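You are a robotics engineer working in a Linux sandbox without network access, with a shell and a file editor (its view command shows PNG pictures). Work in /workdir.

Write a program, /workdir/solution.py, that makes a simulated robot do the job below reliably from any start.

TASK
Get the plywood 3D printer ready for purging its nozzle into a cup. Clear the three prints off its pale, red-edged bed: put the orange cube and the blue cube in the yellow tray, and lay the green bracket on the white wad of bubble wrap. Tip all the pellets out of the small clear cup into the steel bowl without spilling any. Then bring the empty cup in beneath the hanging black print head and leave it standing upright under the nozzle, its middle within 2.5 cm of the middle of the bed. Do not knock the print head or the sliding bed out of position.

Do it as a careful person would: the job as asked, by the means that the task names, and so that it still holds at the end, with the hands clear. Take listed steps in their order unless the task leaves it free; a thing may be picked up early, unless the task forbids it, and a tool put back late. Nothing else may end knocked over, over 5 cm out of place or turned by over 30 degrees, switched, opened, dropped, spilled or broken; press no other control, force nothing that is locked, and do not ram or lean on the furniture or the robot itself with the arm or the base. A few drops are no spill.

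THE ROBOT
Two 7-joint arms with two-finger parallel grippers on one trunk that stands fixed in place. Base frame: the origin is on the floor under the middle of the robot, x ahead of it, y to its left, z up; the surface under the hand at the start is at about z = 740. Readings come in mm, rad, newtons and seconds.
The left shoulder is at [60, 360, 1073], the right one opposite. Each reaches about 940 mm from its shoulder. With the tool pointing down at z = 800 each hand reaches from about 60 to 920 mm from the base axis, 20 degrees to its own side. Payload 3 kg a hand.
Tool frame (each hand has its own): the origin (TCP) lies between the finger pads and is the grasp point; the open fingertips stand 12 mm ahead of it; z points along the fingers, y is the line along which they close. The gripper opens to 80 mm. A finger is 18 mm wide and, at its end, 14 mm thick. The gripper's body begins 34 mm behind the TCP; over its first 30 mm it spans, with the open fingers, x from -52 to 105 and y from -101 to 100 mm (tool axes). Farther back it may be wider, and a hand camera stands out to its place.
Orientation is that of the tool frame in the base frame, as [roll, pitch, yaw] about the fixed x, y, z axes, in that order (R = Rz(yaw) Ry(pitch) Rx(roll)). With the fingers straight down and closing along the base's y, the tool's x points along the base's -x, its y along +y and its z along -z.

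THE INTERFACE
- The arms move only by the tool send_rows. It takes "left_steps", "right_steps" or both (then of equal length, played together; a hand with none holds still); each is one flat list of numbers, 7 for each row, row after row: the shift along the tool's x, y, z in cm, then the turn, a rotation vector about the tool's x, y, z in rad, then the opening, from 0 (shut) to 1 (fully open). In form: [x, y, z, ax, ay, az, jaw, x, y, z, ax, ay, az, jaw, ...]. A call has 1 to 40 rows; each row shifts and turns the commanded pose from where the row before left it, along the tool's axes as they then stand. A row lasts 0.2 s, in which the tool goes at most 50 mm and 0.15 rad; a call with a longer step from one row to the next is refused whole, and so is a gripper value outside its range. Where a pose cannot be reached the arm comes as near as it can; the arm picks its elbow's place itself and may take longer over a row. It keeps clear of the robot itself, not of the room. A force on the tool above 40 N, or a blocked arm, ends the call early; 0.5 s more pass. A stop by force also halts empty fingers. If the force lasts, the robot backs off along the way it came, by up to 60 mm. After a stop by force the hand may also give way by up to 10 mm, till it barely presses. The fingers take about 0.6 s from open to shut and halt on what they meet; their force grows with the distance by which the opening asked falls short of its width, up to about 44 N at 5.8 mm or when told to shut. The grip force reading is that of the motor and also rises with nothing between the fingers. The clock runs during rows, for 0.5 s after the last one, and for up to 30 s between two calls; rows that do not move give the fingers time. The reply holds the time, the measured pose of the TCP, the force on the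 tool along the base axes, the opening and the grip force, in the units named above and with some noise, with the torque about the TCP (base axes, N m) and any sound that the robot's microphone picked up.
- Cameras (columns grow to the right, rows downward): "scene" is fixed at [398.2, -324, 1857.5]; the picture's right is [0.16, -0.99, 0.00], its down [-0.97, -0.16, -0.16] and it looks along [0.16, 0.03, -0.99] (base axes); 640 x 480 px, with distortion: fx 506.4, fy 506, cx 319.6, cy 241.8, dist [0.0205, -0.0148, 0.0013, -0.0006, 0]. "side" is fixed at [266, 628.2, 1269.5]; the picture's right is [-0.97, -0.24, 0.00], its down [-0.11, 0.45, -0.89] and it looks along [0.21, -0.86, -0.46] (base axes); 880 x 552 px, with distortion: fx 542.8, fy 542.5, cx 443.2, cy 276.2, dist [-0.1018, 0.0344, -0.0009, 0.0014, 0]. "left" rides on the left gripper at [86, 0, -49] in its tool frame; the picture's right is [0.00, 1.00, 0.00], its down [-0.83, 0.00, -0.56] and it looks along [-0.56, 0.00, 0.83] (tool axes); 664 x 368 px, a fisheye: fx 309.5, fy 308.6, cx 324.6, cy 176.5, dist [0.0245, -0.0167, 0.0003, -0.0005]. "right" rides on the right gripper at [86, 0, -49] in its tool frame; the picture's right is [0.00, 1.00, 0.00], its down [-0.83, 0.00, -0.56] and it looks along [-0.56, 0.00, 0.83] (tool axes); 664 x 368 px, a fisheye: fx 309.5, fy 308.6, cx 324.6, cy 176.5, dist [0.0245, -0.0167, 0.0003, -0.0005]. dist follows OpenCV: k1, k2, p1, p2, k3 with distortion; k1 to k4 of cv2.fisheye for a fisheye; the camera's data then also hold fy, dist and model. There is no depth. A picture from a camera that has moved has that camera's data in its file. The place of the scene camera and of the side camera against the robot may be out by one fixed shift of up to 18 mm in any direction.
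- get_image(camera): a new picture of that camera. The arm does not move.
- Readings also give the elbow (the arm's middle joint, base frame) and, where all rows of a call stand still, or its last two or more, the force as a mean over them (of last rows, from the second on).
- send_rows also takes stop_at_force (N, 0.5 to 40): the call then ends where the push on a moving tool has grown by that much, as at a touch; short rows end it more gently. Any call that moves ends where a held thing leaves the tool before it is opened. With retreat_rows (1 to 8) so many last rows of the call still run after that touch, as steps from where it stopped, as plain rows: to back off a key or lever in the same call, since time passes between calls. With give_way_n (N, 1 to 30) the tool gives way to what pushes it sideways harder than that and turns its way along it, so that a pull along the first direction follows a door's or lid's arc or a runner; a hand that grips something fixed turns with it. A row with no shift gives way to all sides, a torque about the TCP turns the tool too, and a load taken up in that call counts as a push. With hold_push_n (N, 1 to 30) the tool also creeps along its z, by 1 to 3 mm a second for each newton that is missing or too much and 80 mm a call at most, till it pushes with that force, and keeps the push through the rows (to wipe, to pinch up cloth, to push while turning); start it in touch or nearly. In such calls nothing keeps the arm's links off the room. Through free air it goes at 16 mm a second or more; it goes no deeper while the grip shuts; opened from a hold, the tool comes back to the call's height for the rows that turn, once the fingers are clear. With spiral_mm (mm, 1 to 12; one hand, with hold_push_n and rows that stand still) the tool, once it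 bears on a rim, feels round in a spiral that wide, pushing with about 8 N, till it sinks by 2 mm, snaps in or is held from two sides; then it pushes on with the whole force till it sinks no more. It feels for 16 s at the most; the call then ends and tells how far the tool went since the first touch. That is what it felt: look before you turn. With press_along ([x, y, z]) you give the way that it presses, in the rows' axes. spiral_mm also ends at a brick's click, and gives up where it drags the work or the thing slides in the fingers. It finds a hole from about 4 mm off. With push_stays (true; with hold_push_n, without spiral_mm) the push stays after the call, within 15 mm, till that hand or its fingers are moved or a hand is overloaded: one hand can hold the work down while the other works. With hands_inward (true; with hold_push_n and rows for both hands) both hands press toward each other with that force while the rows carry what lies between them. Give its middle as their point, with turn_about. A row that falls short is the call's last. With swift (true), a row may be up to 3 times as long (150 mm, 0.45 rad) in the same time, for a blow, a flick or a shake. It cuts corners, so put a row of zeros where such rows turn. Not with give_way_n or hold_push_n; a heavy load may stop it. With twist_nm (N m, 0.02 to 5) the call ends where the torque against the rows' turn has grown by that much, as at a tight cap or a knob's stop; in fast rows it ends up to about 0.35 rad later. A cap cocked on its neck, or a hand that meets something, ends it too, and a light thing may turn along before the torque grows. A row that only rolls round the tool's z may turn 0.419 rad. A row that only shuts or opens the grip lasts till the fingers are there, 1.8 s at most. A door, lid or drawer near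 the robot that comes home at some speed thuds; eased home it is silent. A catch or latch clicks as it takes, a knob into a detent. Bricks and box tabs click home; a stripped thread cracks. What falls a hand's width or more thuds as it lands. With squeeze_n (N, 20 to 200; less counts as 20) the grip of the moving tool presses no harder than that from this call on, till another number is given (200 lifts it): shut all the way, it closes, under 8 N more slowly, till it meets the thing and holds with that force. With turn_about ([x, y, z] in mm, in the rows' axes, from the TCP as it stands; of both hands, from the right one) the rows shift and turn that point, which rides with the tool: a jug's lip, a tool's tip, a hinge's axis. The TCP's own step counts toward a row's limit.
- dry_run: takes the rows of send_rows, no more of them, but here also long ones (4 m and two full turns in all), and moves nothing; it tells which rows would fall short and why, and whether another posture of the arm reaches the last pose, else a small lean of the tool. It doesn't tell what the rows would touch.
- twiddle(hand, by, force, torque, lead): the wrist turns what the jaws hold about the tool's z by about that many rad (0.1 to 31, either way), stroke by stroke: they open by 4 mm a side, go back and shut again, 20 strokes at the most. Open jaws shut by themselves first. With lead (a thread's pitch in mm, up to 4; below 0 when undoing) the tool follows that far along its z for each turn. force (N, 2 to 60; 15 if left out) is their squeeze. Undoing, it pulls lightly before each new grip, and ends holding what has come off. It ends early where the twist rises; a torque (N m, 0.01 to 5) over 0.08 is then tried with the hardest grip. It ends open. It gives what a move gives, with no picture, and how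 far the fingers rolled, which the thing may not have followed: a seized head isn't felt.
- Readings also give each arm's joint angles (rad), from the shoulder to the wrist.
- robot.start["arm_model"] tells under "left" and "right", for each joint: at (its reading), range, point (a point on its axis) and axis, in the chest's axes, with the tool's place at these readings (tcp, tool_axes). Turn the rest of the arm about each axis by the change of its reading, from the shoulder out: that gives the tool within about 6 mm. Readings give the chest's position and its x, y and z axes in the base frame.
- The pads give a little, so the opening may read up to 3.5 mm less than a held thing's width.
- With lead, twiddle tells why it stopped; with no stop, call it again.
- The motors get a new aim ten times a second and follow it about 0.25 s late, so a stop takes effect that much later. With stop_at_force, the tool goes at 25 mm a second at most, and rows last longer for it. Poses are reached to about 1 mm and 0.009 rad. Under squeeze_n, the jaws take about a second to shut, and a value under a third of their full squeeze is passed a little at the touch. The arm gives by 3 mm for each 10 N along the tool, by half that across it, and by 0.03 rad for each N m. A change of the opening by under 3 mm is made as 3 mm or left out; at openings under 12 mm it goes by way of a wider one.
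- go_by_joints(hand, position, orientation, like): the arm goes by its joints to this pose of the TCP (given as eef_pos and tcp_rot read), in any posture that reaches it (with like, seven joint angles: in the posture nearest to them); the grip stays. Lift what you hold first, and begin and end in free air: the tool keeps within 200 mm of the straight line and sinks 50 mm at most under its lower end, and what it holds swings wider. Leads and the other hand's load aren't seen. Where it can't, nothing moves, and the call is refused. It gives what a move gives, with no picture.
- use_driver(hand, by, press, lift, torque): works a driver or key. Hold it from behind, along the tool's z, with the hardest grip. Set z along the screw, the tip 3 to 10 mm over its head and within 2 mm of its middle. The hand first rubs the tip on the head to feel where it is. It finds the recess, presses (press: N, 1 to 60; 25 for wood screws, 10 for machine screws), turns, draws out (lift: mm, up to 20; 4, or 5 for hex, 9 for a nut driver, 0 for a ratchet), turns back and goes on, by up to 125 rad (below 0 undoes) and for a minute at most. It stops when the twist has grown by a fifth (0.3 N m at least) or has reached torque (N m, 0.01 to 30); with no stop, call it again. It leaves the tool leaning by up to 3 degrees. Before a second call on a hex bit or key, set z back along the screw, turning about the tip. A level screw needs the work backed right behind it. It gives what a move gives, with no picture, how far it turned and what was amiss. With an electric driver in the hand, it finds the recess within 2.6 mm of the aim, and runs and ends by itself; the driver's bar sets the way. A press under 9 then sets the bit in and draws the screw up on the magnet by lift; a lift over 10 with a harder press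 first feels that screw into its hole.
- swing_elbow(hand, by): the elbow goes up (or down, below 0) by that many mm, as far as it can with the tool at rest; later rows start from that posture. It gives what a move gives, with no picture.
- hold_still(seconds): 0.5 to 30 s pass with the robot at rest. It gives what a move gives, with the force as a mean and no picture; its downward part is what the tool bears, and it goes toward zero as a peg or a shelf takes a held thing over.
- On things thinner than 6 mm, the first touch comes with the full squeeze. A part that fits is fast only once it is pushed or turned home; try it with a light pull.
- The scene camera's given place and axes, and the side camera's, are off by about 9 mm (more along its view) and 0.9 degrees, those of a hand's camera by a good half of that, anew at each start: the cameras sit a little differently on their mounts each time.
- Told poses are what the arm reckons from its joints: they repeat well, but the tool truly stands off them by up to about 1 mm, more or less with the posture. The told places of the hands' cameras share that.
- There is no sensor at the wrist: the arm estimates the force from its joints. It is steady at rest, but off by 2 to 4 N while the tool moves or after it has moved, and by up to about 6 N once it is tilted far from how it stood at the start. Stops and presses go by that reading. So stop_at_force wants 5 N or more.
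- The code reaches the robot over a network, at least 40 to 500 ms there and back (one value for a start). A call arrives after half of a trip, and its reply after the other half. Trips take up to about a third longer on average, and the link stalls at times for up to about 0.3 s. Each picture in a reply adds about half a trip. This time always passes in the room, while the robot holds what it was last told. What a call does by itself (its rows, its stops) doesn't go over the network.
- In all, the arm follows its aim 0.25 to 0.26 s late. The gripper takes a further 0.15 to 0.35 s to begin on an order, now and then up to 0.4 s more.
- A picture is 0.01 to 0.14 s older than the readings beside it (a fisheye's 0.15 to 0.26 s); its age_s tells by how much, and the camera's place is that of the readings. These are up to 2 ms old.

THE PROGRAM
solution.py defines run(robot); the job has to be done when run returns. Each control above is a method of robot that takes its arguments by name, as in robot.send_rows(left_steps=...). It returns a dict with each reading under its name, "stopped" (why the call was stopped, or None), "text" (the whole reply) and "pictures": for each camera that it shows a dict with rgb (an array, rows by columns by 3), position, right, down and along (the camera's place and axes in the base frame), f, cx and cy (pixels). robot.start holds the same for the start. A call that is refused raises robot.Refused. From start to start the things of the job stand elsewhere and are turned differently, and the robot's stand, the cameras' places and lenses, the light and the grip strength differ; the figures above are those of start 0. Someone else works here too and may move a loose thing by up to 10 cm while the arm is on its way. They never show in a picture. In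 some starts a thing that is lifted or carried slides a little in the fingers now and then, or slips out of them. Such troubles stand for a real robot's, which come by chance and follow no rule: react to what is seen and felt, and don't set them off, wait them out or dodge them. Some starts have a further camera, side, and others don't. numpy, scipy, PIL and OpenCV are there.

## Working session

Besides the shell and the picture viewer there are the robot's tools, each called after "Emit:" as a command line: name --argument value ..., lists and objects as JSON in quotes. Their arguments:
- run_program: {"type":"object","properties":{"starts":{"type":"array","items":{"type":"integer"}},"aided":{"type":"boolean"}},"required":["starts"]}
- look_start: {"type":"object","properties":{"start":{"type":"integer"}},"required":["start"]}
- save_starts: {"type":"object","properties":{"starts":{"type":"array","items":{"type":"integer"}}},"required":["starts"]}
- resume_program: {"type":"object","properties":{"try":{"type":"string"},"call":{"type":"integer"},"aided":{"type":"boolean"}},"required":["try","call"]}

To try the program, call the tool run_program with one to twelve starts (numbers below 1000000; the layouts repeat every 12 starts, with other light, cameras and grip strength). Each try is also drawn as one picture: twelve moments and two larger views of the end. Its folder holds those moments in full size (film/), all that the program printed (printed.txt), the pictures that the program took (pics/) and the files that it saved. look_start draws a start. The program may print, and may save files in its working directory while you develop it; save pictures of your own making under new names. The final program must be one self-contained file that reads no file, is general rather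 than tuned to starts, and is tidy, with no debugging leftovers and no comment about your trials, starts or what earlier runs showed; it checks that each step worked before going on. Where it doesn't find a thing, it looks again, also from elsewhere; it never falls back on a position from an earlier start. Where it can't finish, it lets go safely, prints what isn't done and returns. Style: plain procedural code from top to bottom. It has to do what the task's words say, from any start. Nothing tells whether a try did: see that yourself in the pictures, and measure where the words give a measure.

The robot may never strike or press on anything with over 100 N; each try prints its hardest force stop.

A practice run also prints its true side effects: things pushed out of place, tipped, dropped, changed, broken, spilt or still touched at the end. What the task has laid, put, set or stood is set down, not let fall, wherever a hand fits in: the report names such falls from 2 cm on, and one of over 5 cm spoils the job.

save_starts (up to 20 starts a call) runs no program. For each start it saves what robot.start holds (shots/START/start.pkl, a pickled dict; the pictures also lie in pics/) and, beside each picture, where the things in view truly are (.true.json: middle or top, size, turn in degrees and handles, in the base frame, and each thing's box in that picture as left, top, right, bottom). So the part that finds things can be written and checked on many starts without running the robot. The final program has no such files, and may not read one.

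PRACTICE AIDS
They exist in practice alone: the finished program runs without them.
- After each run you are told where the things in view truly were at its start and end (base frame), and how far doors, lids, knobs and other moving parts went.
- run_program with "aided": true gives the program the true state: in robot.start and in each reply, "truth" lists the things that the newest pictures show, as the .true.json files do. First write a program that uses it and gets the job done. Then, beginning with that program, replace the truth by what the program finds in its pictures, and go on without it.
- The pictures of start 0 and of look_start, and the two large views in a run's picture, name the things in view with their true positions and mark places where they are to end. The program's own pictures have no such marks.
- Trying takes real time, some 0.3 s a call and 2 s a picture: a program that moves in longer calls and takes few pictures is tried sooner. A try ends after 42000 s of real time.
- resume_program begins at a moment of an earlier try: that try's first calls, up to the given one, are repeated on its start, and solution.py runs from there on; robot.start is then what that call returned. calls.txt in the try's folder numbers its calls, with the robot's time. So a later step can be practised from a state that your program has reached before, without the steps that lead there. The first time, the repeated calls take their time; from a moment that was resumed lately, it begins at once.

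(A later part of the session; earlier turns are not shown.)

Emit:
run_program --starts '[132,133,134,135,136,137,138,139,140,141,142,143]' --aided false

```text
start 132: the program ran to its end; ended at 334 s after 173 calls; force stops 0; side effects: none; picture: runs/028_start132/film.png
truly, at the start (base frame, mm): test cube middle [818.0, -481.0, 827.0], turned 43.0 degrees; kitting tray floor top [492.0, 109.0, 743.0], turned 10.0 degrees; test cube middle [797.0, -538.0, 827.0], turned -7.0 degrees; printed bracket middle [692.0, -355.0, 832.0], turned 4.0 degrees; wad of bubble wrap middle [387.0, -484.0, 775.0], turned -98.0 degrees; pellet cup middle [497.0, -181.0, 780.0], turned 168.0 degrees; sorting bowl middle [455.0, -59.0, 763.0], turned 95.0 degrees; plywood printer bed middle [795.0, -455.0, 804.0], slid to 60.0 (shut -60.0, open 60.0); bike load selector dial middle [286.0, -591.0, 1100.0], turned to 0.0 degrees (shut 0.0, open 120.0); bike desk middle [178.0, -750.0, 1136.0], slid to -0.0 (shut 0.0, open 100.0); small carton middle [521.0, -362.0, 782.0], turned -90.0 degrees; plywood printer print head middle [776.0, -455.0, 1132.0], slid to 0.0 (shut -120.0, open 120.0)
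truly, at the end (base frame, mm): test cube middle [502.0, 116.0, 759.0], turned 91.0 degrees; kitting tray floor top [492.0, 109.0, 743.0], turned 10.0 degrees; test cube middle [446.0, 101.0, 759.0], turned 151.0 degrees; printed bracket middle [383.0, -483.0, 826.0], turned -75.0 degrees; wad of bubble wrap middle [387.0, -484.0, 775.0], turned -98.0 degrees; pellet cup middle [794.0, -457.0, 852.0], turned -109.0 degrees; sorting bowl middle [455.0, -59.0, 763.0], turned 95.0 degrees; plywood printer bed middle [795.0, -455.0, 804.0], slid to 60.0 (shut -60.0, open 60.0); small carton middle [521.0, -362.0, 782.0], turned -90.0 degrees; plywood printer power switch middle [839.0, -283.0, 1034.0], turned to -0.0 degrees (shut 0.0, open 50.0); plywood printer print head middle [776.0, -455.0, 1132.0], slid to 0.0 (shut -120.0, open 120.0); plywood printer gantry middle [809.0, -460.0, 1130.0], slid to 240.0 (shut 0.0, open 250.0); kitting tray middle [492.0, 109.0, 755.0], turned 10.0 degrees; bike load selector dial middle [286.0, -591.0, 1100.0], turned to 0.0 degrees (shut 0.0, open 120.0)
truly, parts that move: plywood printer bed slides from -60 (shut) to 60 (open) mm: 60 at the start, 60 to 60 on the way, 60 at the end; bike load selector dial turns from 0 (shut) to 120 (open) degrees: 0 at the start, 0 to 0 on the way, 0 at the end; bike desk slides from 0 (shut) to 100 (open) mm: -0 at the start, -0 to -0 on the way, -0 at the end; plywood printer print head slides from -120 (shut) to 120 (open) mm: 0 at the start, 0 to 0 on the way, 0 at the end; plywood printer gantry slides from 0 (shut) to 250 (open) mm: 240 at the start, 240 to 240 on the way, 240 at the end; plywood printer power switch turns from 0 (shut) to 50 (open) degrees: -0 at the start, -0 to -0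 on the way, -0 at the end; plywood printer home button slides from 0 (shut) to 3 (open) mm: -0 at the start, -0 to -0 on the way, -0 at the end; bike desk clamp knob turns from 0 (shut) to 180 (open) degrees: 180 at the start, 180 to 180 on the way, 180 at the end
Done.

start 133: the program ran to its end; ended at 274 s after 174 calls; force stops 0; side effects: none; picture: runs/028_start133/film.png
truly, at the start (base frame, mm): test cube middle [581.0, -491.0, 827.0], turned 76.0 degrees; kitting tray floor top [319.0, 118.0, 743.0], turned -161.0 degrees; test cube middle [619.0, -387.0, 827.0], turned -43.0 degrees; printed bracket middle [764.0, -413.0, 832.0], turned 88.0 degrees; wad of bubble wrap middle [301.0, -406.0, 775.0], turned -88.0 degrees; pellet cup middle [258.0, -209.0, 780.0], turned -103.0 degrees; sorting bowl middle [332.0, -84.0, 763.0], turned -6.0 degrees; plywood printer bed middle [695.0, -455.0, 804.0], slid to 60.0 (shut -60.0, open 60.0); packed sleeping bag middle [835.0, 0.0, 1103.0], turned -90.0 degrees; small carton middle [421.0, -362.0, 782.0], turned -90.0 degrees; plywood printer print head middle [676.0, -455.0, 1132.0], slid to 0.0 (shut -120.0, open 120.0); plywood printer power switch middle [739.0, -283.0, 1034.0], turned to -0.0 degrees (shut 0.0, open 50.0); camping carton middle [795.0, 20.0, 849.0], turned -90.0 degrees; plywood printer gantry middle [709.0, -460.0, 1130.0], slid to 240.0 (shut 0.0, open 250.0); ear muffs middle [485.0, -623.0, 809.0], turned -20.0 degrees; tape roll middle [386.0, -628.0, 752.0], turned -90.0 degrees
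truly, at the end (base frame, mm): test cube middle [341.0, 123.0, 759.0], turned -117.0 degrees; kitting tray floor top [319.0, 118.0, 743.0], turned -161.0 degrees; test cube middle [288.0, 107.0, 759.0], turned 39.0 degrees; printed bracket middle [292.0, -405.0, 826.0], turned -129.0 degrees; wad of bubble wrap middle [301.0, -406.0, 775.0], turned -88.0 degrees; pellet cup middle [691.0, -456.0, 852.0], turned 16.0 degrees; sorting bowl middle [332.0, -84.0, 763.0], turned -6.0 degrees; plywood printer bed middle [695.0, -455.0, 804.0], slid to 60.0 (shut -60.0, open 60.0); small carton middle [421.0, -362.0, 782.0], turned -90.0 degrees; plywood printer power switch middle [739.0, -283.0, 1034.0], turned to -0.0 degrees (shut 0.0, open 50.0); plywood printer print head middle [676.0, -455.0, 1132.0], slid to 0.0 (shut -120.0, open 120.0); plywood printer gantry middle [709.0, -460.0, 1130.0], slid to 240.0 (shut 0.0, open 250.0)
truly, parts that move: plywood printer bed slides from -60 (shut) to 60 (open) mm: 60 at the start, 60 to 60 on the way, 60 at the end; plywood printer print head slides from -120 (shut) to 120 (open) mm: 0 at the start, 0 to 0 on the way, 0 at the end; plywood printer power switch turns from 0 (shut) to 50 (open) degrees: -0 at the start, -0 to -0 on the way, -0 at the end; plywood printer gantry slides from 0 (shut) to 250 (open) mm: 240 at the start, 240 to 240 on the way, 240 at the end; bike desk slides from 0 (shut) to 100 (open) mm: -0 at the start, -0 to -0 on the way, -0 at the end; plywood printer home button slides from 0 (shut) to 3 (open) mm: -0 at the start, -0 to -0 on the way, -0 at the end; bike desk clamp knob turns from 0 (shut) to 180 (open) degrees: 180 at the start, 180 to 180 on the way, 180 at the end
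Done.

start 134: the program ran to its end; ended at 306 s after 178 calls; force stops 0; side effects: none; picture: runs/028_start134/film.png
truly, at the start (base frame, mm): test cube middle [726.0, -316.0, 827.0], turned -112.0 degrees; kitting tray floor top [470.0, 180.0, 743.0], turned 0.0 degrees; test cube middle [722.0, -486.0, 827.0], turned -168.0 degrees; printed bracket middle [788.0, -364.0, 832.0], turned -5.0 degrees; wad of bubble wrap middle [337.0, -434.0, 775.0], turned -98.0 degrees; pellet cup middle [460.0, -167.0, 780.0], turned -34.0 degrees; sorting bowl middle [359.0, 35.0, 763.0], turned 91.0 degrees; plywood printer bed middle [745.0, -405.0, 804.0], slid to 60.0 (shut -60.0, open 60.0); bike load selector dial middle [236.0, -541.0, 1100.0], turned to 0.0 degrees (shut 0.0, open 120.0); plywood printer print head middle [726.0, -405.0, 1132.0], slid to 0.0 (shut -120.0, open 120.0); plywood printer gantry middle [759.0, -410.0, 1130.0], slid to 240.0 (shut 0.0, open 250.0); packed sleeping bag middle [885.0, 50.0, 1103.0], turned -90.0 degrees; small carton middle [471.0, -312.0, 782.0], turned -90.0 degrees; plywood printer power switch middle [789.0, -233.0, 1034.0], turned to -0.0 degrees (shut 0.0, open 50.0); ear muffs middle [535.0, -573.0, 809.0], turned -20.0 degrees; tape roll middle [436.0, -578.0, 752.0], turned -90.0 degrees
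truly, at the end (base frame, mm): test cube middle [469.0, 175.0, 759.0], turned -95.0 degrees; kitting tray floor top [470.0, 180.0, 743.0], turned 0.0 degrees; test cube middle [523.0, 175.0, 759.0], turned -130.0 degrees; printed bracket middle [331.0, -428.0, 826.0], turned -148.0 degrees; wad of bubble wrap middle [337.0, -434.0, 775.0], turned -98.0 degrees; pellet cup middle [739.0, -405.0, 852.0], turned 52.0 degrees; sorting bowl middle [359.0, 35.0, 763.0], turned 91.0 degrees; plywood printer bed middle [745.0, -405.0, 804.0], slid to 60.0 (shut -60.0, open 60.0); small carton middle [471.0, -312.0, 782.0], turned -90.0 degrees; plywood printer power switch middle [789.0, -233.0, 1034.0], turned to -0.0 degrees (shut 0.0, open 50.0); plywood printer print head middle [726.0, -405.0, 1132.0], slid to 0.0 (shut -120.0, open 120.0); plywood printer gantry middle [759.0, -410.0, 1130.0], slid to 240.0 (shut 0.0, open 250.0)
truly, parts that move: plywood printer bed slides from -60 (shut) to 60 (open) mm: 60 at the start, 60 to 60 on the way, 60 at the end; bike load selector dial turns from 0 (shut) to 120 (open) degrees: 0 at the start, 0 to 0 on the way, 0 at the end; plywood printer print head slides from -120 (shut) to 120 (open) mm: 0 at the start, 0 to 0 on the way, 0 at the end; plywood printer gantry slides from 0 (shut) to 250 (open) mm: 240 at the start, 240 to 240 on the way, 240 at the end; plywood printer power switch turns from 0 (shut) to 50 (open) degrees: -0 at the start, -0 to -0 on the way, -0 at the end; enclosure left door turns from 0 (shut) to 120 (open) degrees: 41 at the start, 41 to 41 on the way, 41 at the end; bike desk slides from 0 (shut) to 100 (open) mm: -0 at the start, -0 to -0 on the way, -0 at the end; bike desk clamp knob turns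 from 0 (shut) to 180 (open) degrees: 180 at the start, 180 to 180 on the way, 180 at the end
Done.

start 135: the program ran to its end; ended at 340 s after 205 calls; force stops 0; side effects: none; picture: runs/028_start135/film.png
truly, at the start (base frame, mm): test cube middle [739.0, -486.0, 827.0], turned 166.0 degrees; kitting tray floor top [470.0, 130.0, 743.0], turned 0.0 degrees; test cube middle [705.0, -569.0, 827.0], turned -29.0 degrees; printed bracket middle [772.0, -422.0, 832.0], turned -89.0 degrees; wad of bubble wrap middle [337.0, -484.0, 775.0], turned -98.0 degrees; pellet cup middle [414.0, -223.0, 780.0], turned 16.0 degrees; sorting bowl middle [427.0, -78.0, 763.0], turned 151.0 degrees; plywood printer bed middle [745.0, -455.0, 804.0], slid to 60.0 (shut -60.0, open 60.0); bike load selector dial middle [236.0, -591.0, 1100.0], turned to 0.0 degrees (shut 0.0, open 120.0); small carton middle [471.0, -362.0, 782.0], turned -90.0 degrees; plywood printer print head middle [726.0, -455.0, 1132.0], slid to 0.0 (shut -120.0, open 120.0); plywood printer gantry middle [759.0, -460.0, 1130.0], slid to 240.0 (shut 0.0, open 250.0); ear muffs middle [535.0, -623.0, 809.0], turned -20.0 degrees; tape roll middle [436.0, -628.0, 752.0], turned -90.0 degrees; kitting tray middle [470.0, 130.0, 755.0], turned 0.0 degrees; used glove middle [296.0, -664.0, 746.0], turned 110.0 degrees
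truly, at the end (base frame, mm): test cube middle [492.0, 130.0, 759.0], turned -85.0 degrees; kitting tray floor top [470.0, 130.0, 743.0], turned 0.0 degrees; test cube middle [441.0, 129.0, 759.0], turned -158.0 degrees; printed bracket middle [348.0, -479.0, 828.0], turned 111.0 degrees; wad of bubble wrap middle [337.0, -484.0, 775.0], turned -98.0 degrees; pellet cup middle [742.0, -456.0, 852.0], turned 116.0 degrees; sorting bowl middle [427.0, -78.0, 763.0], turned 151.0 degrees; plywood printer bed middle [745.0, -455.0, 804.0], slid to 60.0 (shut -60.0, open 60.0); small carton middle [471.0, -362.0, 782.0], turned -90.0 degrees; plywood printer power switch middle [789.0, -283.0, 1034.0], turned to -0.0 degrees (shut 0.0, open 50.0); plywood printer print head middle [726.0, -455.0, 1132.0], slid to 0.0 (shut -120.0, open 120.0); plywood printer gantry middle [759.0, -460.0, 1130.0], slid to 240.0 (shut 0.0, open 250.0); bike load selector dial middle [236.0, -591.0, 1100.0], turned to 0.0 degrees (shut 0.0, open 120.0)
truly, parts that move: plywood printer bed slides from -60 (shut) to 60 (open) mm: 60 at the start, 60 to 60 on the way, 60 at the end; bike load selector dial turns from 0 (shut) to 120 (open) degrees: 0 at the start, 0 to 0 on the way, 0 at the end; plywood printer print head slides from -120 (shut) to 120 (open) mm: 0 at the start, 0 to 0 on the way, 0 at the end; plywood printer gantry slides from 0 (shut) to 250 (open) mm: 240 at the start, 240 to 240 on the way, 240 at the end; plywood printer power switch turns from 0 (shut) to 50 (open) degrees: -0 at the start, -0 to -0 on the way, -0 at the end; enclosure left door turns from 0 (shut) to 120 (open) degrees: 41 at the start, 41 to 41 on the way, 41 at the end; bike desk clamp knob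 turns from 0 (shut) to 180 (open) degrees: 180 at the start, 180 to 180 on the way, 180 at the end
Righting the orange cube: the orange cube is not where it was.
Done.

start 136: the program ran to its end; ended at 359 s after 213 calls; force stops 0; side effects: none; picture: runs/028_start136/film.png
truly, at the start (base frame, mm): test cube middle [697.0, -522.0, 827.0], turned 120.0 degrees; kitting tray floor top [362.0, 189.0, 743.0], turned 8.0 degrees; test cube middle [716.0, -421.0, 827.0], turned -35.0 degrees; printed bracket middle [738.0, -337.0, 832.0], turned 154.0 degrees; wad of bubble wrap middle [337.0, -434.0, 775.0], turned -98.0 degrees; pellet cup middle [337.0, -1.0, 780.0], turned 36.0 degrees; sorting bowl middle [470.0, -31.0, 763.0], turned 74.0 degrees; plywood printer bed middle [745.0, -405.0, 804.0], slid to 60.0 (shut -60.0, open 60.0); bike desk middle [128.0, -700.0, 1136.0], slid to -0.0 (shut 0.0, open 100.0); enclosure left door middle [412.0, -809.0, 964.0], turned to 41.0 degrees (shut 0.0, open 120.0); filament feed tube middle [536.0, -729.0, 1250.0]; bike desk clamp knob middle [90.0, -643.0, 847.0], turned to 180.0 degrees (shut 0.0, open 180.0); safety glasses middle [599.0, -850.0, 1262.0], turned -20.0 degrees; bike resistance knob middle [90.0, -818.0, 819.0], turned to 0.0 degrees (shut 0.0, open 270.0); padded envelope middle [478.0, -925.0, 885.0], turned -90.0 degrees; kitting tray middle [362.0, 189.0, 755.0], turned 8.0 degrees
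truly, at the end (base frame, mm): test cube middle [372.0, 184.0, 759.0], turned -109.0 degrees; kitting tray floor top [362.0, 189.0, 743.0], turned 8.0 degrees; test cube middle [317.0, 182.0, 759.0], turned 39.0 degrees; printed bracket middle [340.0, -436.0, 826.0], turned 3.0 degrees; wad of bubble wrap middle [343.0, -434.0, 775.0], turned -97.0 degrees; pellet cup middle [740.0, -405.0, 852.0], turned 102.0 degrees; sorting bowl middle [470.0, -31.0, 763.0], turned 74.0 degrees; plywood printer bed middle [745.0, -405.0, 804.0], slid to 60.0 (shut -60.0, open 60.0); small carton middle [471.0, -312.0, 782.0], turned -90.0 degrees; plywood printer power switch middle [789.0, -233.0, 1034.0], turned to -0.0 degrees (shut 0.0, open 50.0); plywood printer print head middle [726.0, -405.0, 1132.0], slid to 0.0 (shut -120.0, open 120.0); plywood printer gantry middle [759.0, -410.0, 1130.0], slid to 240.0 (shut 0.0, open 250.0)
truly, parts that move: plywood printer bed slides from -60 (shut) to 60 (open) mm: 60 at the start, 60 to 60 on the way, 60 at the end; bike desk slides from 0 (shut) to 100 (open) mm: -0 at the start, -0 to -0 on the way, -0 at the end; enclosure left door turns from 0 (shut) to 120 (open) degrees: 41 at the start, 41 to 41 on the way, 41 at the end; bike desk clamp knob turns from 0 (shut) to 180 (open) degrees: 180 at the start, 180 to 180 on the way, 180 at the end; bike resistance knob turns from 0 (shut) to 270 (open) degrees: 0 at the start, 0 to 0 on the way, 0 at the end; plywood printer print head slides from -120 (shut) to 120 (open) mm: 0 at the start, 0 to 0 on the way, 0 at the end; plywood printer gantry slides from 0 (shut) to 250 (open) mm: 240 at the start, 240 to 240 on the way, 240 at the end; plywood printer power switch turns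 from 0 (shut) to 50 (open) degrees: -0 at the start, -0 to -0 on the way, -0 at the end
Standing the cup: the cup does not stand in the middle of the bed.
Done.

start 137: the program ran to its end; ended at 357 s after 195 calls; force stops 0; side effects: none; picture: runs/028_start137/film.png
truly, at the start (base frame, mm): test cube middle [749.0, -365.0, 827.0], turned 0.0 degrees; kitting tray floor top [470.0, 180.0, 743.0], turned 0.0 degrees; test cube middle [800.0, -443.0, 827.0], turned -2.0 degrees; printed bracket middle [691.0, -397.0, 832.0], turned -155.0 degrees; wad of bubble wrap middle [337.0, -434.0, 775.0], turned -98.0 degrees; pellet cup middle [464.0, -140.0, 780.0], turned -107.0 degrees; sorting bowl middle [379.0, 23.0, 763.0], turned -166.0 degrees; plywood printer bed middle [745.0, -405.0, 804.0], slid to 60.0 (shut -60.0, open 60.0); plywood printer print head middle [726.0, -405.0, 1132.0], slid to 0.0 (shut -120.0, open 120.0); plywood printer gantry middle [759.0, -410.0, 1130.0], slid to 240.0 (shut 0.0, open 250.0); filament feed tube middle [536.0, -729.0, 1250.0]; kitting tray middle [470.0, 180.0, 755.0], turned 0.0 degrees; ear muffs middle [535.0, -573.0, 809.0], turned -20.0 degrees; small carton middle [471.0, -312.0, 782.0], turned -90.0 degrees; plywood printer power switch middle [789.0, -233.0, 1034.0], turned to -0.0 degrees (shut 0.0, open 50.0); enclosure left door middle [412.0, -809.0, 964.0], turned to 41.0 degrees (shut 0.0, open 120.0)
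truly, at the end (base frame, mm): test cube middle [467.0, 183.0, 759.0], turned 88.0 degrees; kitting tray floor top [470.0, 180.0, 743.0], turned 0.0 degrees; test cube middle [521.0, 183.0, 759.0], turned 11.0 degrees; printed bracket middle [345.0, -434.0, 827.0], turned 100.0 degrees; wad of bubble wrap middle [337.0, -434.0, 775.0], turned -98.0 degrees; pellet cup middle [740.0, -409.0, 852.0], turned -35.0 degrees; sorting bowl middle [379.0, 23.0, 763.0], turned -166.0 degrees; plywood printer bed middle [745.0, -405.0, 804.0], slid to 60.0 (shut -60.0, open 60.0); small carton middle [471.0, -312.0, 782.0], turned -90.0 degrees; plywood printer power switch middle [789.0, -233.0, 1034.0], turned to -0.0 degrees (shut 0.0, open 50.0); plywood printer print head middle [726.0, -405.0, 1132.0], slid to 0.0 (shut -120.0, open 120.0); plywood printer gantry middle [759.0, -410.0, 1130.0], slid to 240.0 (shut 0.0, open 250.0); kitting tray middle [470.0, 180.0, 755.0], turned 0.0 degrees
truly, parts that move: plywood printer bed slides from -60 (shut) to 60 (open) mm: 60 at the start, 60 to 60 on the way, 60 at the end; plywood printer print head slides from -120 (shut) to 120 (open) mm: 0 at the start, 0 to 0 on the way, 0 at the end; plywood printer gantry slides from 0 (shut) to 250 (open) mm: 240 at the start, 240 to 240 on the way, 240 at the end; plywood printer power switch turns from 0 (shut) to 50 (open) degrees: -0 at the start, -0 to -0 on the way, -0 at the end; enclosure left door turns from 0 (shut) to 120 (open) degrees: 41 at the start, 41 to 41 on the way, 41 at the end; bike desk clamp knob turns from 0 (shut) to 180 (open) degrees: 180 at the start, 180 to 180 on the way, 180 at the end; bike desk slides from 0 (shut) to 100 (open) mm: -0 at the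 start, -0 to -0 on the way, -0 at the end
Clearing the bracket: the bracket slipped out of the fingers.
Done.

start 138: the program ran to its end; ended at 298 s after 174 calls; force stops 0; side effects: none; picture: runs/028_start138/film.png
truly, at the start (base frame, mm): test cube middle [778.0, -332.0, 827.0], turned -82.0 degrees; kitting tray floor top [418.0, 185.0, 743.0], turned -26.0 degrees; test cube middle [663.0, -460.0, 827.0], turned 52.0 degrees; printed bracket middle [667.0, -340.0, 832.0], turned -167.0 degrees; wad of bubble wrap middle [337.0, -434.0, 775.0], turned -98.0 degrees; pellet cup middle [331.0, -115.0, 780.0], turned -53.0 degrees; sorting bowl middle [470.0, -10.0, 763.0], turned -90.0 degrees; plywood printer bed middle [745.0, -405.0, 804.0], slid to 60.0 (shut -60.0, open 60.0); bike load selector dial middle [236.0, -541.0, 1100.0], turned to 0.0 degrees (shut 0.0, open 120.0); plywood printer print head middle [726.0, -405.0, 1132.0], slid to 0.0 (shut -120.0, open 120.0); plywood printer power switch middle [789.0, -233.0, 1034.0], turned to -0.0 degrees (shut 0.0, open 50.0); packed sleeping bag middle [885.0, 50.0, 1103.0], turned -90.0 degrees; filament feed tube middle [536.0, -729.0, 1250.0]; plywood printer gantry middle [759.0, -410.0, 1130.0], slid to 240.0 (shut 0.0, open 250.0); bike desk middle [128.0, -700.0, 1136.0], slid to -0.0 (shut 0.0, open 100.0); small carton middle [471.0, -312.0, 782.0], turned -90.0 degrees
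truly, at the end (base frame, mm): test cube middle [411.0, 192.0, 759.0], turned 40.0 degrees; kitting tray floor top [418.0, 185.0, 743.0], turned -26.0 degrees; test cube middle [456.0, 163.0, 759.0], turned -56.0 degrees; printed bracket middle [345.0, -431.0, 828.0], turned 102.0 degrees; wad of bubble wrap middle [337.0, -434.0, 775.0], turned -98.0 degrees; pellet cup middle [739.0, -405.0, 852.0], turned 131.0 degrees; sorting bowl middle [470.0, -10.0, 763.0], turned -90.0 degrees; plywood printer bed middle [745.0, -405.0, 804.0], slid to 60.0 (shut -60.0, open 60.0); small carton middle [471.0, -312.0, 782.0], turned -90.0 degrees; plywood printer print head middle [726.0, -405.0, 1132.0], slid to 0.0 (shut -120.0, open 120.0); plywood printer gantry middle [759.0, -410.0, 1130.0], slid to 240.0 (shut 0.0, open 250.0)
truly, parts that move: plywood printer bed slides from -60 (shut) to 60 (open) mm: 60 at the start, 60 to 60 on the way, 60 at the end; bike load selector dial turns from 0 (shut) to 120 (open) degrees: 0 at the start, 0 to 0 on the way, 0 at the end; plywood printer print head slides from -120 (shut) to 120 (open) mm: 0 at the start, 0 to 0 on the way, 0 at the end; plywood printer power switch turns from 0 (shut) to 50 (open) degrees: -0 at the start, -0 to -0 on the way, -0 at the end; plywood printer gantry slides from 0 (shut) to 250 (open) mm: 240 at the start, 240 to 240 on the way, 240 at the end; bike desk slides from 0 (shut) to 100 (open) mm: -0 at the start, -0 to -0 on the way, -0 at the end; plywood printer home button slides from 0 (shut) to 3 (open) mm: -0 at the start, -0 to -0 on the way, -0 at the end; enclosure left door turns from 0 (shut) to 120 (open) degrees: 41 at the start, 41 to 41 on the way, 41 at the end
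Done.

start 139: the program ran to its end; ended at 311 s after 193 calls; force stops 0; side effects: none; picture: runs/028_start139/film.png
truly, at the start (base frame, mm): test cube middle [736.0, -517.0, 827.0], turned 89.0 degrees; kitting tray floor top [471.0, 156.0, 743.0], turned 14.0 degrees; test cube middle [787.0, -460.0, 827.0], turned -37.0 degrees; printed bracket middle [759.0, -295.0, 832.0], turned -60.0 degrees; wad of bubble wrap middle [337.0, -434.0, 775.0], turned -98.0 degrees; pellet cup middle [378.0, -221.0, 780.0], turned 113.0 degrees; sorting bowl middle [419.0, -32.0, 763.0], turned 81.0 degrees; plywood printer bed middle [745.0, -405.0, 804.0], slid to 60.0 (shut -60.0, open 60.0); bike load selector dial middle [236.0, -541.0, 1100.0], turned to 0.0 degrees (shut 0.0, open 120.0); bike desk middle [128.0, -700.0, 1136.0], slid to -0.0 (shut 0.0, open 100.0); filament feed tube middle [536.0, -729.0, 1250.0]; plywood printer power switch middle [789.0, -233.0, 1034.0], turned to -0.0 degrees (shut 0.0, open 50.0); kitting tray middle [471.0, 156.0, 755.0], turned 14.0 degrees; plywood printer print head middle [726.0, -405.0, 1132.0], slid to 0.0 (shut -120.0, open 120.0); packed sleeping bag middle [885.0, 50.0, 1103.0], turned -90.0 degrees; small carton middle [471.0, -312.0, 782.0], turned -90.0 degrees
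truly, at the end (base frame, mm): test cube middle [474.0, 155.0, 759.0], turned -148.0 degrees; kitting tray floor top [471.0, 156.0, 743.0], turned 14.0 degrees; test cube middle [415.0, 135.0, 759.0], turned -125.0 degrees; printed bracket middle [345.0, -434.0, 827.0], turned 81.0 degrees; wad of bubble wrap middle [337.0, -434.0, 775.0], turned -98.0 degrees; pellet cup middle [740.0, -407.0, 852.0], turned 161.0 degrees; sorting bowl middle [419.0, -32.0, 763.0], turned 81.0 degrees; plywood printer bed middle [745.0, -405.0, 804.0], slid to 60.0 (shut -60.0, open 60.0); small carton middle [471.0, -312.0, 782.0], turned -90.0 degrees; plywood printer power switch middle [789.0, -233.0, 1034.0], turned to -0.0 degrees (shut 0.0, open 50.0); plywood printer print head middle [726.0, -405.0, 1132.0], slid to 0.0 (shut -120.0, open 120.0); plywood printer gantry middle [759.0, -410.0, 1130.0], slid to 240.0 (shut 0.0, open 250.0); kitting tray middle [471.0, 156.0, 755.0], turned 14.0 degrees
truly, parts that move: plywood printer bed slides from -60 (shut) to 60 (open) mm: 60 at the start, 60 to 60 on the way, 60 at the end; bike load selector dial turns from 0 (shut) to 120 (open) degrees: 0 at the start, 0 to 0 on the way, 0 at the end; bike desk slides from 0 (shut) to 100 (open) mm: -0 at the start, -0 to -0 on the way, -0 at the end; plywood printer power switch turns from 0 (shut) to 50 (open) degrees: -0 at the start, -0 to -0 on the way, -0 at the end; plywood printer print head slides from -120 (shut) to 120 (open) mm: 0 at the start, 0 to 0 on the way, 0 at the end; plywood printer gantry slides from 0 (shut) to 250 (open) mm: 240 at the start, 240 to 240 on the way, 240 at the end; enclosure left door turns from 0 (shut) to 120 (open) degrees: 41 at the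 start, 41 to 41 on the way, 41 at the end; plywood printer home button slides from 0 (shut) to 3 (open) mm: -0 at the start, -0 to -0 on the way, -0 at the end
Done.

start 140: the program ran to its end; ended at 303 s after 181 calls; force stops 0; side effects: none; picture: runs/028_start140/film.png
truly, at the start (base frame, mm): test cube middle [768.0, -495.0, 827.0], turned -7.0 degrees; kitting tray floor top [399.0, 99.0, 743.0], turned 20.0 degrees; test cube middle [710.0, -537.0, 827.0], turned -168.0 degrees; printed bracket middle [587.0, -515.0, 832.0], turned 14.0 degrees; wad of bubble wrap middle [287.0, -534.0, 775.0], turned -98.0 degrees; pellet cup middle [348.0, -263.0, 780.0], turned 93.0 degrees; sorting bowl middle [389.0, -96.0, 763.0], turned 113.0 degrees; plywood printer bed middle [695.0, -505.0, 804.0], slid to 60.0 (shut -60.0, open 60.0); small carton middle [421.0, -412.0, 782.0], turned -90.0 degrees; plywood printer print head middle [676.0, -505.0, 1132.0], slid to 0.0 (shut -120.0, open 120.0); plywood printer gantry middle [709.0, -510.0, 1130.0], slid to 240.0 (shut 0.0, open 250.0); ear muffs middle [485.0, -673.0, 809.0], turned -20.0 degrees; tape roll middle [386.0, -678.0, 752.0], turned -90.0 degrees; bike desk middle [78.0, -800.0, 1136.0], slid to -0.0 (shut 0.0, open 100.0); used glove middle [246.0, -714.0, 746.0], turned 110.0 degrees; filament feed tube middle [486.0, -829.0, 1250.0]
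truly, at the end (base frame, mm): test cube middle [408.0, 95.0, 759.0], turned -1.0 degrees; kitting tray floor top [399.0, 99.0, 743.0], turned 20.0 degrees; test cube middle [354.0, 84.0, 759.0], turned -174.0 degrees; printed bracket middle [283.0, -533.0, 826.0], turned -85.0 degrees; wad of bubble wrap middle [287.0, -534.0, 775.0], turned -98.0 degrees; pellet cup middle [690.0, -508.0, 852.0], turned -176.0 degrees; sorting bowl middle [389.0, -96.0, 763.0], turned 113.0 degrees; plywood printer bed middle [695.0, -505.0, 804.0], slid to 60.0 (shut -60.0, open 60.0); small carton middle [421.0, -412.0, 782.0], turned -90.0 degrees; plywood printer power switch middle [739.0, -333.0, 1034.0], turned to -0.0 degrees (shut 0.0, open 50.0); plywood printer print head middle [676.0, -505.0, 1132.0], slid to 0.0 (shut -120.0, open 120.0); plywood printer gantry middle [709.0, -510.0, 1130.0], slid to 240.0 (shut 0.0, open 250.0)
truly, parts that move: plywood printer bed slides from -60 (shut) to 60 (open) mm: 60 at the start, 60 to 60 on the way, 60 at the end; plywood printer print head slides from -120 (shut) to 120 (open) mm: 0 at the start, 0 to 0 on the way, 0 at the end; plywood printer gantry slides from 0 (shut) to 250 (open) mm: 240 at the start, 240 to 240 on the way, 240 at the end; bike desk slides from 0 (shut) to 100 (open) mm: -0 at the start, -0 to -0 on the way, -0 at the end; plywood printer power switch turns from 0 (shut) to 50 (open) degrees: -0 at the start, -0 to -0 on the way, -0 at the end; plywood printer home button slides from 0 (shut) to 3 (open) mm: -0 at the start, -0 to -0 on the way, -0 at the end; enclosure left door turns from 0 (shut) to 120 (open) degrees: 41 at the start, 41 to 41 on the way, 41 at the end; bike desk clamp knob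 turns from 0 (shut) to 180 (open) degrees: 180 at the start, 180 to 180 on the way, 180 at the end
Done.

start 141: the program ran to its end; ended at 307 s after 193 calls; force stops 0; side effects: none; picture: runs/028_start141/film.png
truly, at the start (base frame, mm): test cube middle [665.0, -411.0, 827.0], turned 90.0 degrees; kitting tray floor top [470.0, 130.0, 743.0], turned 0.0 degrees; test cube middle [738.0, -369.0, 827.0], turned -46.0 degrees; printed bracket middle [646.0, -354.0, 832.0], turned -57.0 degrees; wad of bubble wrap middle [337.0, -484.0, 775.0], turned -98.0 degrees; pellet cup middle [358.0, -18.0, 780.0], turned 72.0 degrees; sorting bowl middle [393.0, -190.0, 763.0], turned -151.0 degrees; plywood printer bed middle [745.0, -455.0, 804.0], slid to 60.0 (shut -60.0, open 60.0); plywood printer print head middle [726.0, -455.0, 1132.0], slid to 0.0 (shut -120.0, open 120.0); small carton middle [471.0, -362.0, 782.0], turned -90.0 degrees; plywood printer gantry middle [759.0, -460.0, 1130.0], slid to 240.0 (shut 0.0, open 250.0); filament feed tube middle [536.0, -779.0, 1250.0]; bike desk middle [128.0, -750.0, 1136.0], slid to -0.0 (shut 0.0, open 100.0); plywood printer power switch middle [789.0, -283.0, 1034.0], turned to -0.0 degrees (shut 0.0, open 50.0); kitting tray middle [470.0, 130.0, 755.0], turned 0.0 degrees; ear muffs middle [535.0, -623.0, 809.0], turned -20.0 degrees
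truly, at the end (base frame, mm): test cube middle [465.0, 133.0, 759.0], turned -175.0 degrees; kitting tray floor top [470.0, 130.0, 743.0], turned 0.0 degrees; test cube middle [518.0, 128.0, 759.0], turned -81.0 degrees; printed bracket middle [348.0, -474.0, 828.0], turned 93.0 degrees; wad of bubble wrap middle [337.0, -484.0, 775.0], turned -98.0 degrees; pellet cup middle [742.0, -456.0, 852.0], turned -134.0 degrees; sorting bowl middle [393.0, -190.0, 763.0], turned -151.0 degrees; plywood printer bed middle [745.0, -455.0, 804.0], slid to 60.0 (shut -60.0, open 60.0); small carton middle [471.0, -362.0, 782.0], turned -90.0 degrees; plywood printer power switch middle [789.0, -283.0, 1034.0], turned to -0.0 degrees (shut 0.0, open 50.0); plywood printer print head middle [726.0, -455.0, 1132.0], slid to 0.0 (shut -120.0, open 120.0); plywood printer gantry middle [759.0, -460.0, 1130.0], slid to 240.0 (shut 0.0, open 250.0); kitting tray middle [470.0, 130.0, 755.0], turned 0.0 degrees
truly, parts that move: plywood printer bed slides from -60 (shut) to 60 (open) mm: 60 at the start, 60 to 60 on the way, 60 at the end; plywood printer print head slides from -120 (shut) to 120 (open) mm: 0 at the start, 0 to 0 on the way, 0 at the end; plywood printer gantry slides from 0 (shut) to 250 (open) mm: 240 at the start, 240 to 240 on the way, 240 at the end; bike desk slides from 0 (shut) to 100 (open) mm: -0 at the start, -0 to -0 on the way, -0 at the end; plywood printer power switch turns from 0 (shut) to 50 (open) degrees: -0 at the start, -0 to -0 on the way, -0 at the end; plywood printer home button slides from 0 (shut) to 3 (open) mm: -0 at the start, -0 to -0 on the way, -0 at the end; bike desk clamp knob turns from 0 (shut) to 180 (open) degrees: 180 at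 the start, 180 to 180 on the way, 180 at the end; enclosure left door turns from 0 (shut) to 120 (open) degrees: 41 at the start, 41 to 41 on the way, 41 at the end
Done.

start 142: the program ran to its end; ended at 361 s after 200 calls; force stops 0; side effects: none; picture: runs/028_start142/film.png
truly, at the start (base frame, mm): test cube middle [750.0, -362.0, 827.0], turned -56.0 degrees; kitting tray floor top [421.0, 168.0, 743.0], turned -118.0 degrees; test cube middle [668.0, -348.0, 827.0], turned -76.0 degrees; printed bracket middle [624.0, -417.0, 832.0], turned -33.0 degrees; wad of bubble wrap middle [337.0, -434.0, 775.0], turned -98.0 degrees; pellet cup middle [324.0, -153.0, 780.0], turned -47.0 degrees; sorting bowl middle [466.0, -37.0, 763.0], turned -170.0 degrees; plywood printer bed middle [745.0, -405.0, 804.0], slid to 60.0 (shut -60.0, open 60.0); bike load selector dial middle [236.0, -541.0, 1100.0], turned to 0.0 degrees (shut 0.0, open 120.0); plywood printer print head middle [726.0, -405.0, 1132.0], slid to 0.0 (shut -120.0, open 120.0); filament feed tube middle [536.0, -729.0, 1250.0]; plywood printer gantry middle [759.0, -410.0, 1130.0], slid to 240.0 (shut 0.0, open 250.0); plywood printer home button middle [795.0, -545.0, 1237.0], slid to -0.0 (shut 0.0, open 3.0); ear muffs middle [535.0, -573.0, 809.0], turned -20.0 degrees; enclosure left door middle [412.0, -809.0, 964.0], turned to 41.0 degrees (shut 0.0, open 120.0); small carton middle [471.0, -312.0, 782.0], turned -90.0 degrees
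truly, at the end (base frame, mm): test cube middle [430.0, 166.0, 759.0], turned -9.0 degrees; kitting tray floor top [421.0, 168.0, 743.0], turned -118.0 degrees; test cube middle [402.0, 118.0, 759.0], turned -94.0 degrees; printed bracket middle [346.0, -430.0, 828.0], turned 99.0 degrees; wad of bubble wrap middle [337.0, -434.0, 775.0], turned -98.0 degrees; pellet cup middle [739.0, -405.0, 852.0], turned 101.0 degrees; sorting bowl middle [466.0, -37.0, 763.0], turned -170.0 degrees; plywood printer bed middle [745.0, -405.0, 804.0], slid to 60.0 (shut -60.0, open 60.0); small carton middle [471.0, -312.0, 782.0], turned -90.0 degrees; plywood printer power switch middle [789.0, -233.0, 1034.0], turned to -0.0 degrees (shut 0.0, open 50.0); plywood printer print head middle [726.0, -405.0, 1132.0], slid to 0.0 (shut -120.0, open 120.0); plywood printer gantry middle [759.0, -410.0, 1130.0], slid to 240.0 (shut 0.0, open 250.0); kitting tray middle [421.0, 168.0, 755.0], turned -118.0 degrees
truly, parts that move: plywood printer bed slides from -60 (shut) to 60 (open) mm: 60 at the start, 60 to 60 on the way, 60 at the end; bike load selector dial turns from 0 (shut) to 120 (open) degrees: 0 at the start, 0 to 0 on the way, 0 at the end; plywood printer print head slides from -120 (shut) to 120 (open) mm: 0 at the start, 0 to 0 on the way, 0 at the end; plywood printer gantry slides from 0 (shut) to 250 (open) mm: 240 at the start, 240 to 240 on the way, 240 at the end; plywood printer home button slides from 0 (shut) to 3 (open) mm: -0 at the start, -0 to -0 on the way, -0 at the end; enclosure left door turns from 0 (shut) to 120 (open) degrees: 41 at the start, 41 to 41 on the way, 41 at the end; plywood printer power switch turns from 0 (shut) to 50 (open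) degrees: -0 at the start, -0 to -0 on the way, -0 at the end; bike desk slides from 0 (shut) to 100 (open) mm: -0 at the start, -0 to -0 on the way, -0 at the end
Standing the cup: the cup does not stand in the middle of the bed.
Done.

start 143: the program ran to its end; ended at 279 s after 177 calls; force stops 0; side effects: none; picture: runs/028_start143/film.png
truly, at the start (base frame, mm): test cube middle [663.0, -473.0, 827.0], turned 67.0 degrees; kitting tray floor top [397.0, 147.0, 743.0], turned -174.0 degrees; test cube middle [676.0, -549.0, 827.0], turned 124.0 degrees; printed bracket middle [578.0, -509.0, 832.0], turned -95.0 degrees; wad of bubble wrap middle [287.0, -484.0, 775.0], turned -98.0 degrees; pellet cup middle [349.0, -216.0, 780.0], turned -105.0 degrees; sorting bowl middle [406.0, -38.0, 763.0], turned -128.0 degrees; plywood printer bed middle [695.0, -455.0, 804.0], slid to 60.0 (shut -60.0, open 60.0); bike load selector dial middle [186.0, -591.0, 1100.0], turned to 0.0 degrees (shut 0.0, open 120.0); small carton middle [421.0, -362.0, 782.0], turned -90.0 degrees; bike desk middle [78.0, -750.0, 1136.0], slid to -0.0 (shut 0.0, open 100.0); tape roll middle [386.0, -628.0, 752.0], turned -90.0 degrees; plywood printer print head middle [676.0, -455.0, 1132.0], slid to 0.0 (shut -120.0, open 120.0); ear muffs middle [485.0, -623.0, 809.0], turned -20.0 degrees; used glove middle [246.0, -664.0, 746.0], turned 110.0 degrees; bike desk clamp knob middle [40.0, -693.0, 847.0], turned to 180.0 degrees (shut 0.0, open 180.0)
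truly, at the end (base frame, mm): test cube middle [393.0, 140.0, 759.0], turned 152.0 degrees; kitting tray floor top [397.0, 147.0, 743.0], turned -174.0 degrees; test cube middle [449.0, 161.0, 759.0], turned 155.0 degrees; printed bracket middle [286.0, -475.0, 827.0], turned -157.0 degrees; wad of bubble wrap middle [287.0, -484.0, 775.0], turned -98.0 degrees; pellet cup middle [691.0, -455.0, 852.0], turned -10.0 degrees; sorting bowl middle [406.0, -38.0, 763.0], turned -128.0 degrees; plywood printer bed middle [695.0, -455.0, 804.0], slid to 60.0 (shut -60.0, open 60.0); small carton middle [421.0, -362.0, 782.0], turned -90.0 degrees; plywood printer power switch middle [739.0, -283.0, 1034.0], turned to -0.0 degrees (shut 0.0, open 50.0); plywood printer print head middle [676.0, -455.0, 1132.0], slid to 0.0 (shut -120.0, open 120.0); plywood printer gantry middle [709.0, -460.0, 1130.0], slid to 240.0 (shut 0.0, open 250.0)
truly, parts that move: plywood printer bed slides from -60 (shut) to 60 (open) mm: 60 at the start, 60 to 60 on the way, 60 at the end; bike load selector dial turns from 0 (shut) to 120 (open) degrees: 0 at the start, 0 to 0 on the way, 0 at the end; bike desk slides from 0 (shut) to 100 (open) mm: -0 at the start, -0 to -0 on the way, -0 at the end; plywood printer print head slides from -120 (shut) to 120 (open) mm: 0 at the start, 0 to 0 on the way, 0 at the end; bike desk clamp knob turns from 0 (shut) to 180 (open) degrees: 180 at the start, 180 to 180 on the way, 180 at the end; plywood printer power switch turns from 0 (shut) to 50 (open) degrees: -0 at the start, -0 to -0 on the way, -0 at the end; plywood printer gantry slides from 0 (shut) to 250 (open) mm: 240 at the start, 240 to 240 on the way, 240 at the end; plywood printer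 home button slides from 0 (shut) to 3 (open) mm: -0 at the start, -0 to -0 on the way, -0 at the end
Done.
```

```bash
cd /workdir && md5sum solution.py tmp/final_v3.py && wc solution.py && ls runs | tail -15 && cat runs/028_start136/printed.txt && cat runs/028_start142/printed.txt && ls runs/028_start136 runs/028_start136/pics
```

```text
6ccc67c449d523fd30c47b9385cc3eef  solution.py
6ccc67c449d523fd30c47b9385cc3eef  tmp/final_v3.py
 1180  8408 61179 solution.py
025_start131
026_start128
027_start128
028_start132
028_start133
028_start134
028_start135
028_start136
028_start137
028_start138
028_start139
028_start140
028_start141
028_start142
028_start143
Standing the cup: the cup does not stand in the middle of the bed.
Done.
Standing the cup: the cup does not stand in the middle of the bed.
Done.
runs/028_start136:
calls.txt
film
film.png
pics
printed.txt
solution.py

runs/028_start136/pics:
000_left.json
000_left.png
000_right.json
000_right.png
000_scene.json
000_scene.png
000_side.json
000_side.png
007_right.json
007_right.png
009_right.json
009_right.png
017_right.json
017_right.png
027_right.json
027_right.png
035_right.json
035_right.png
042_right.json
042_right.png
054_right.json
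054_right.png
073_right.json
073_right.png
080_right.json
080_right.png
090_right.json
090_right.png
106_right.json
106_right.png
113_right.json
113_right.png
120_right.json
120_right.png
137_right.json
137_right.png
144_right.json
144_right.png
151_right.json
151_right.png
155_right.json
155_right.png
164_right.json
164_right.png
176_right.json
176_right.png
197_right.json
197_right.png
216_right.json
216_right.png
224_right.json
224_right.png
244_right.json
244_right.png
250_right.json
250_right.png
```

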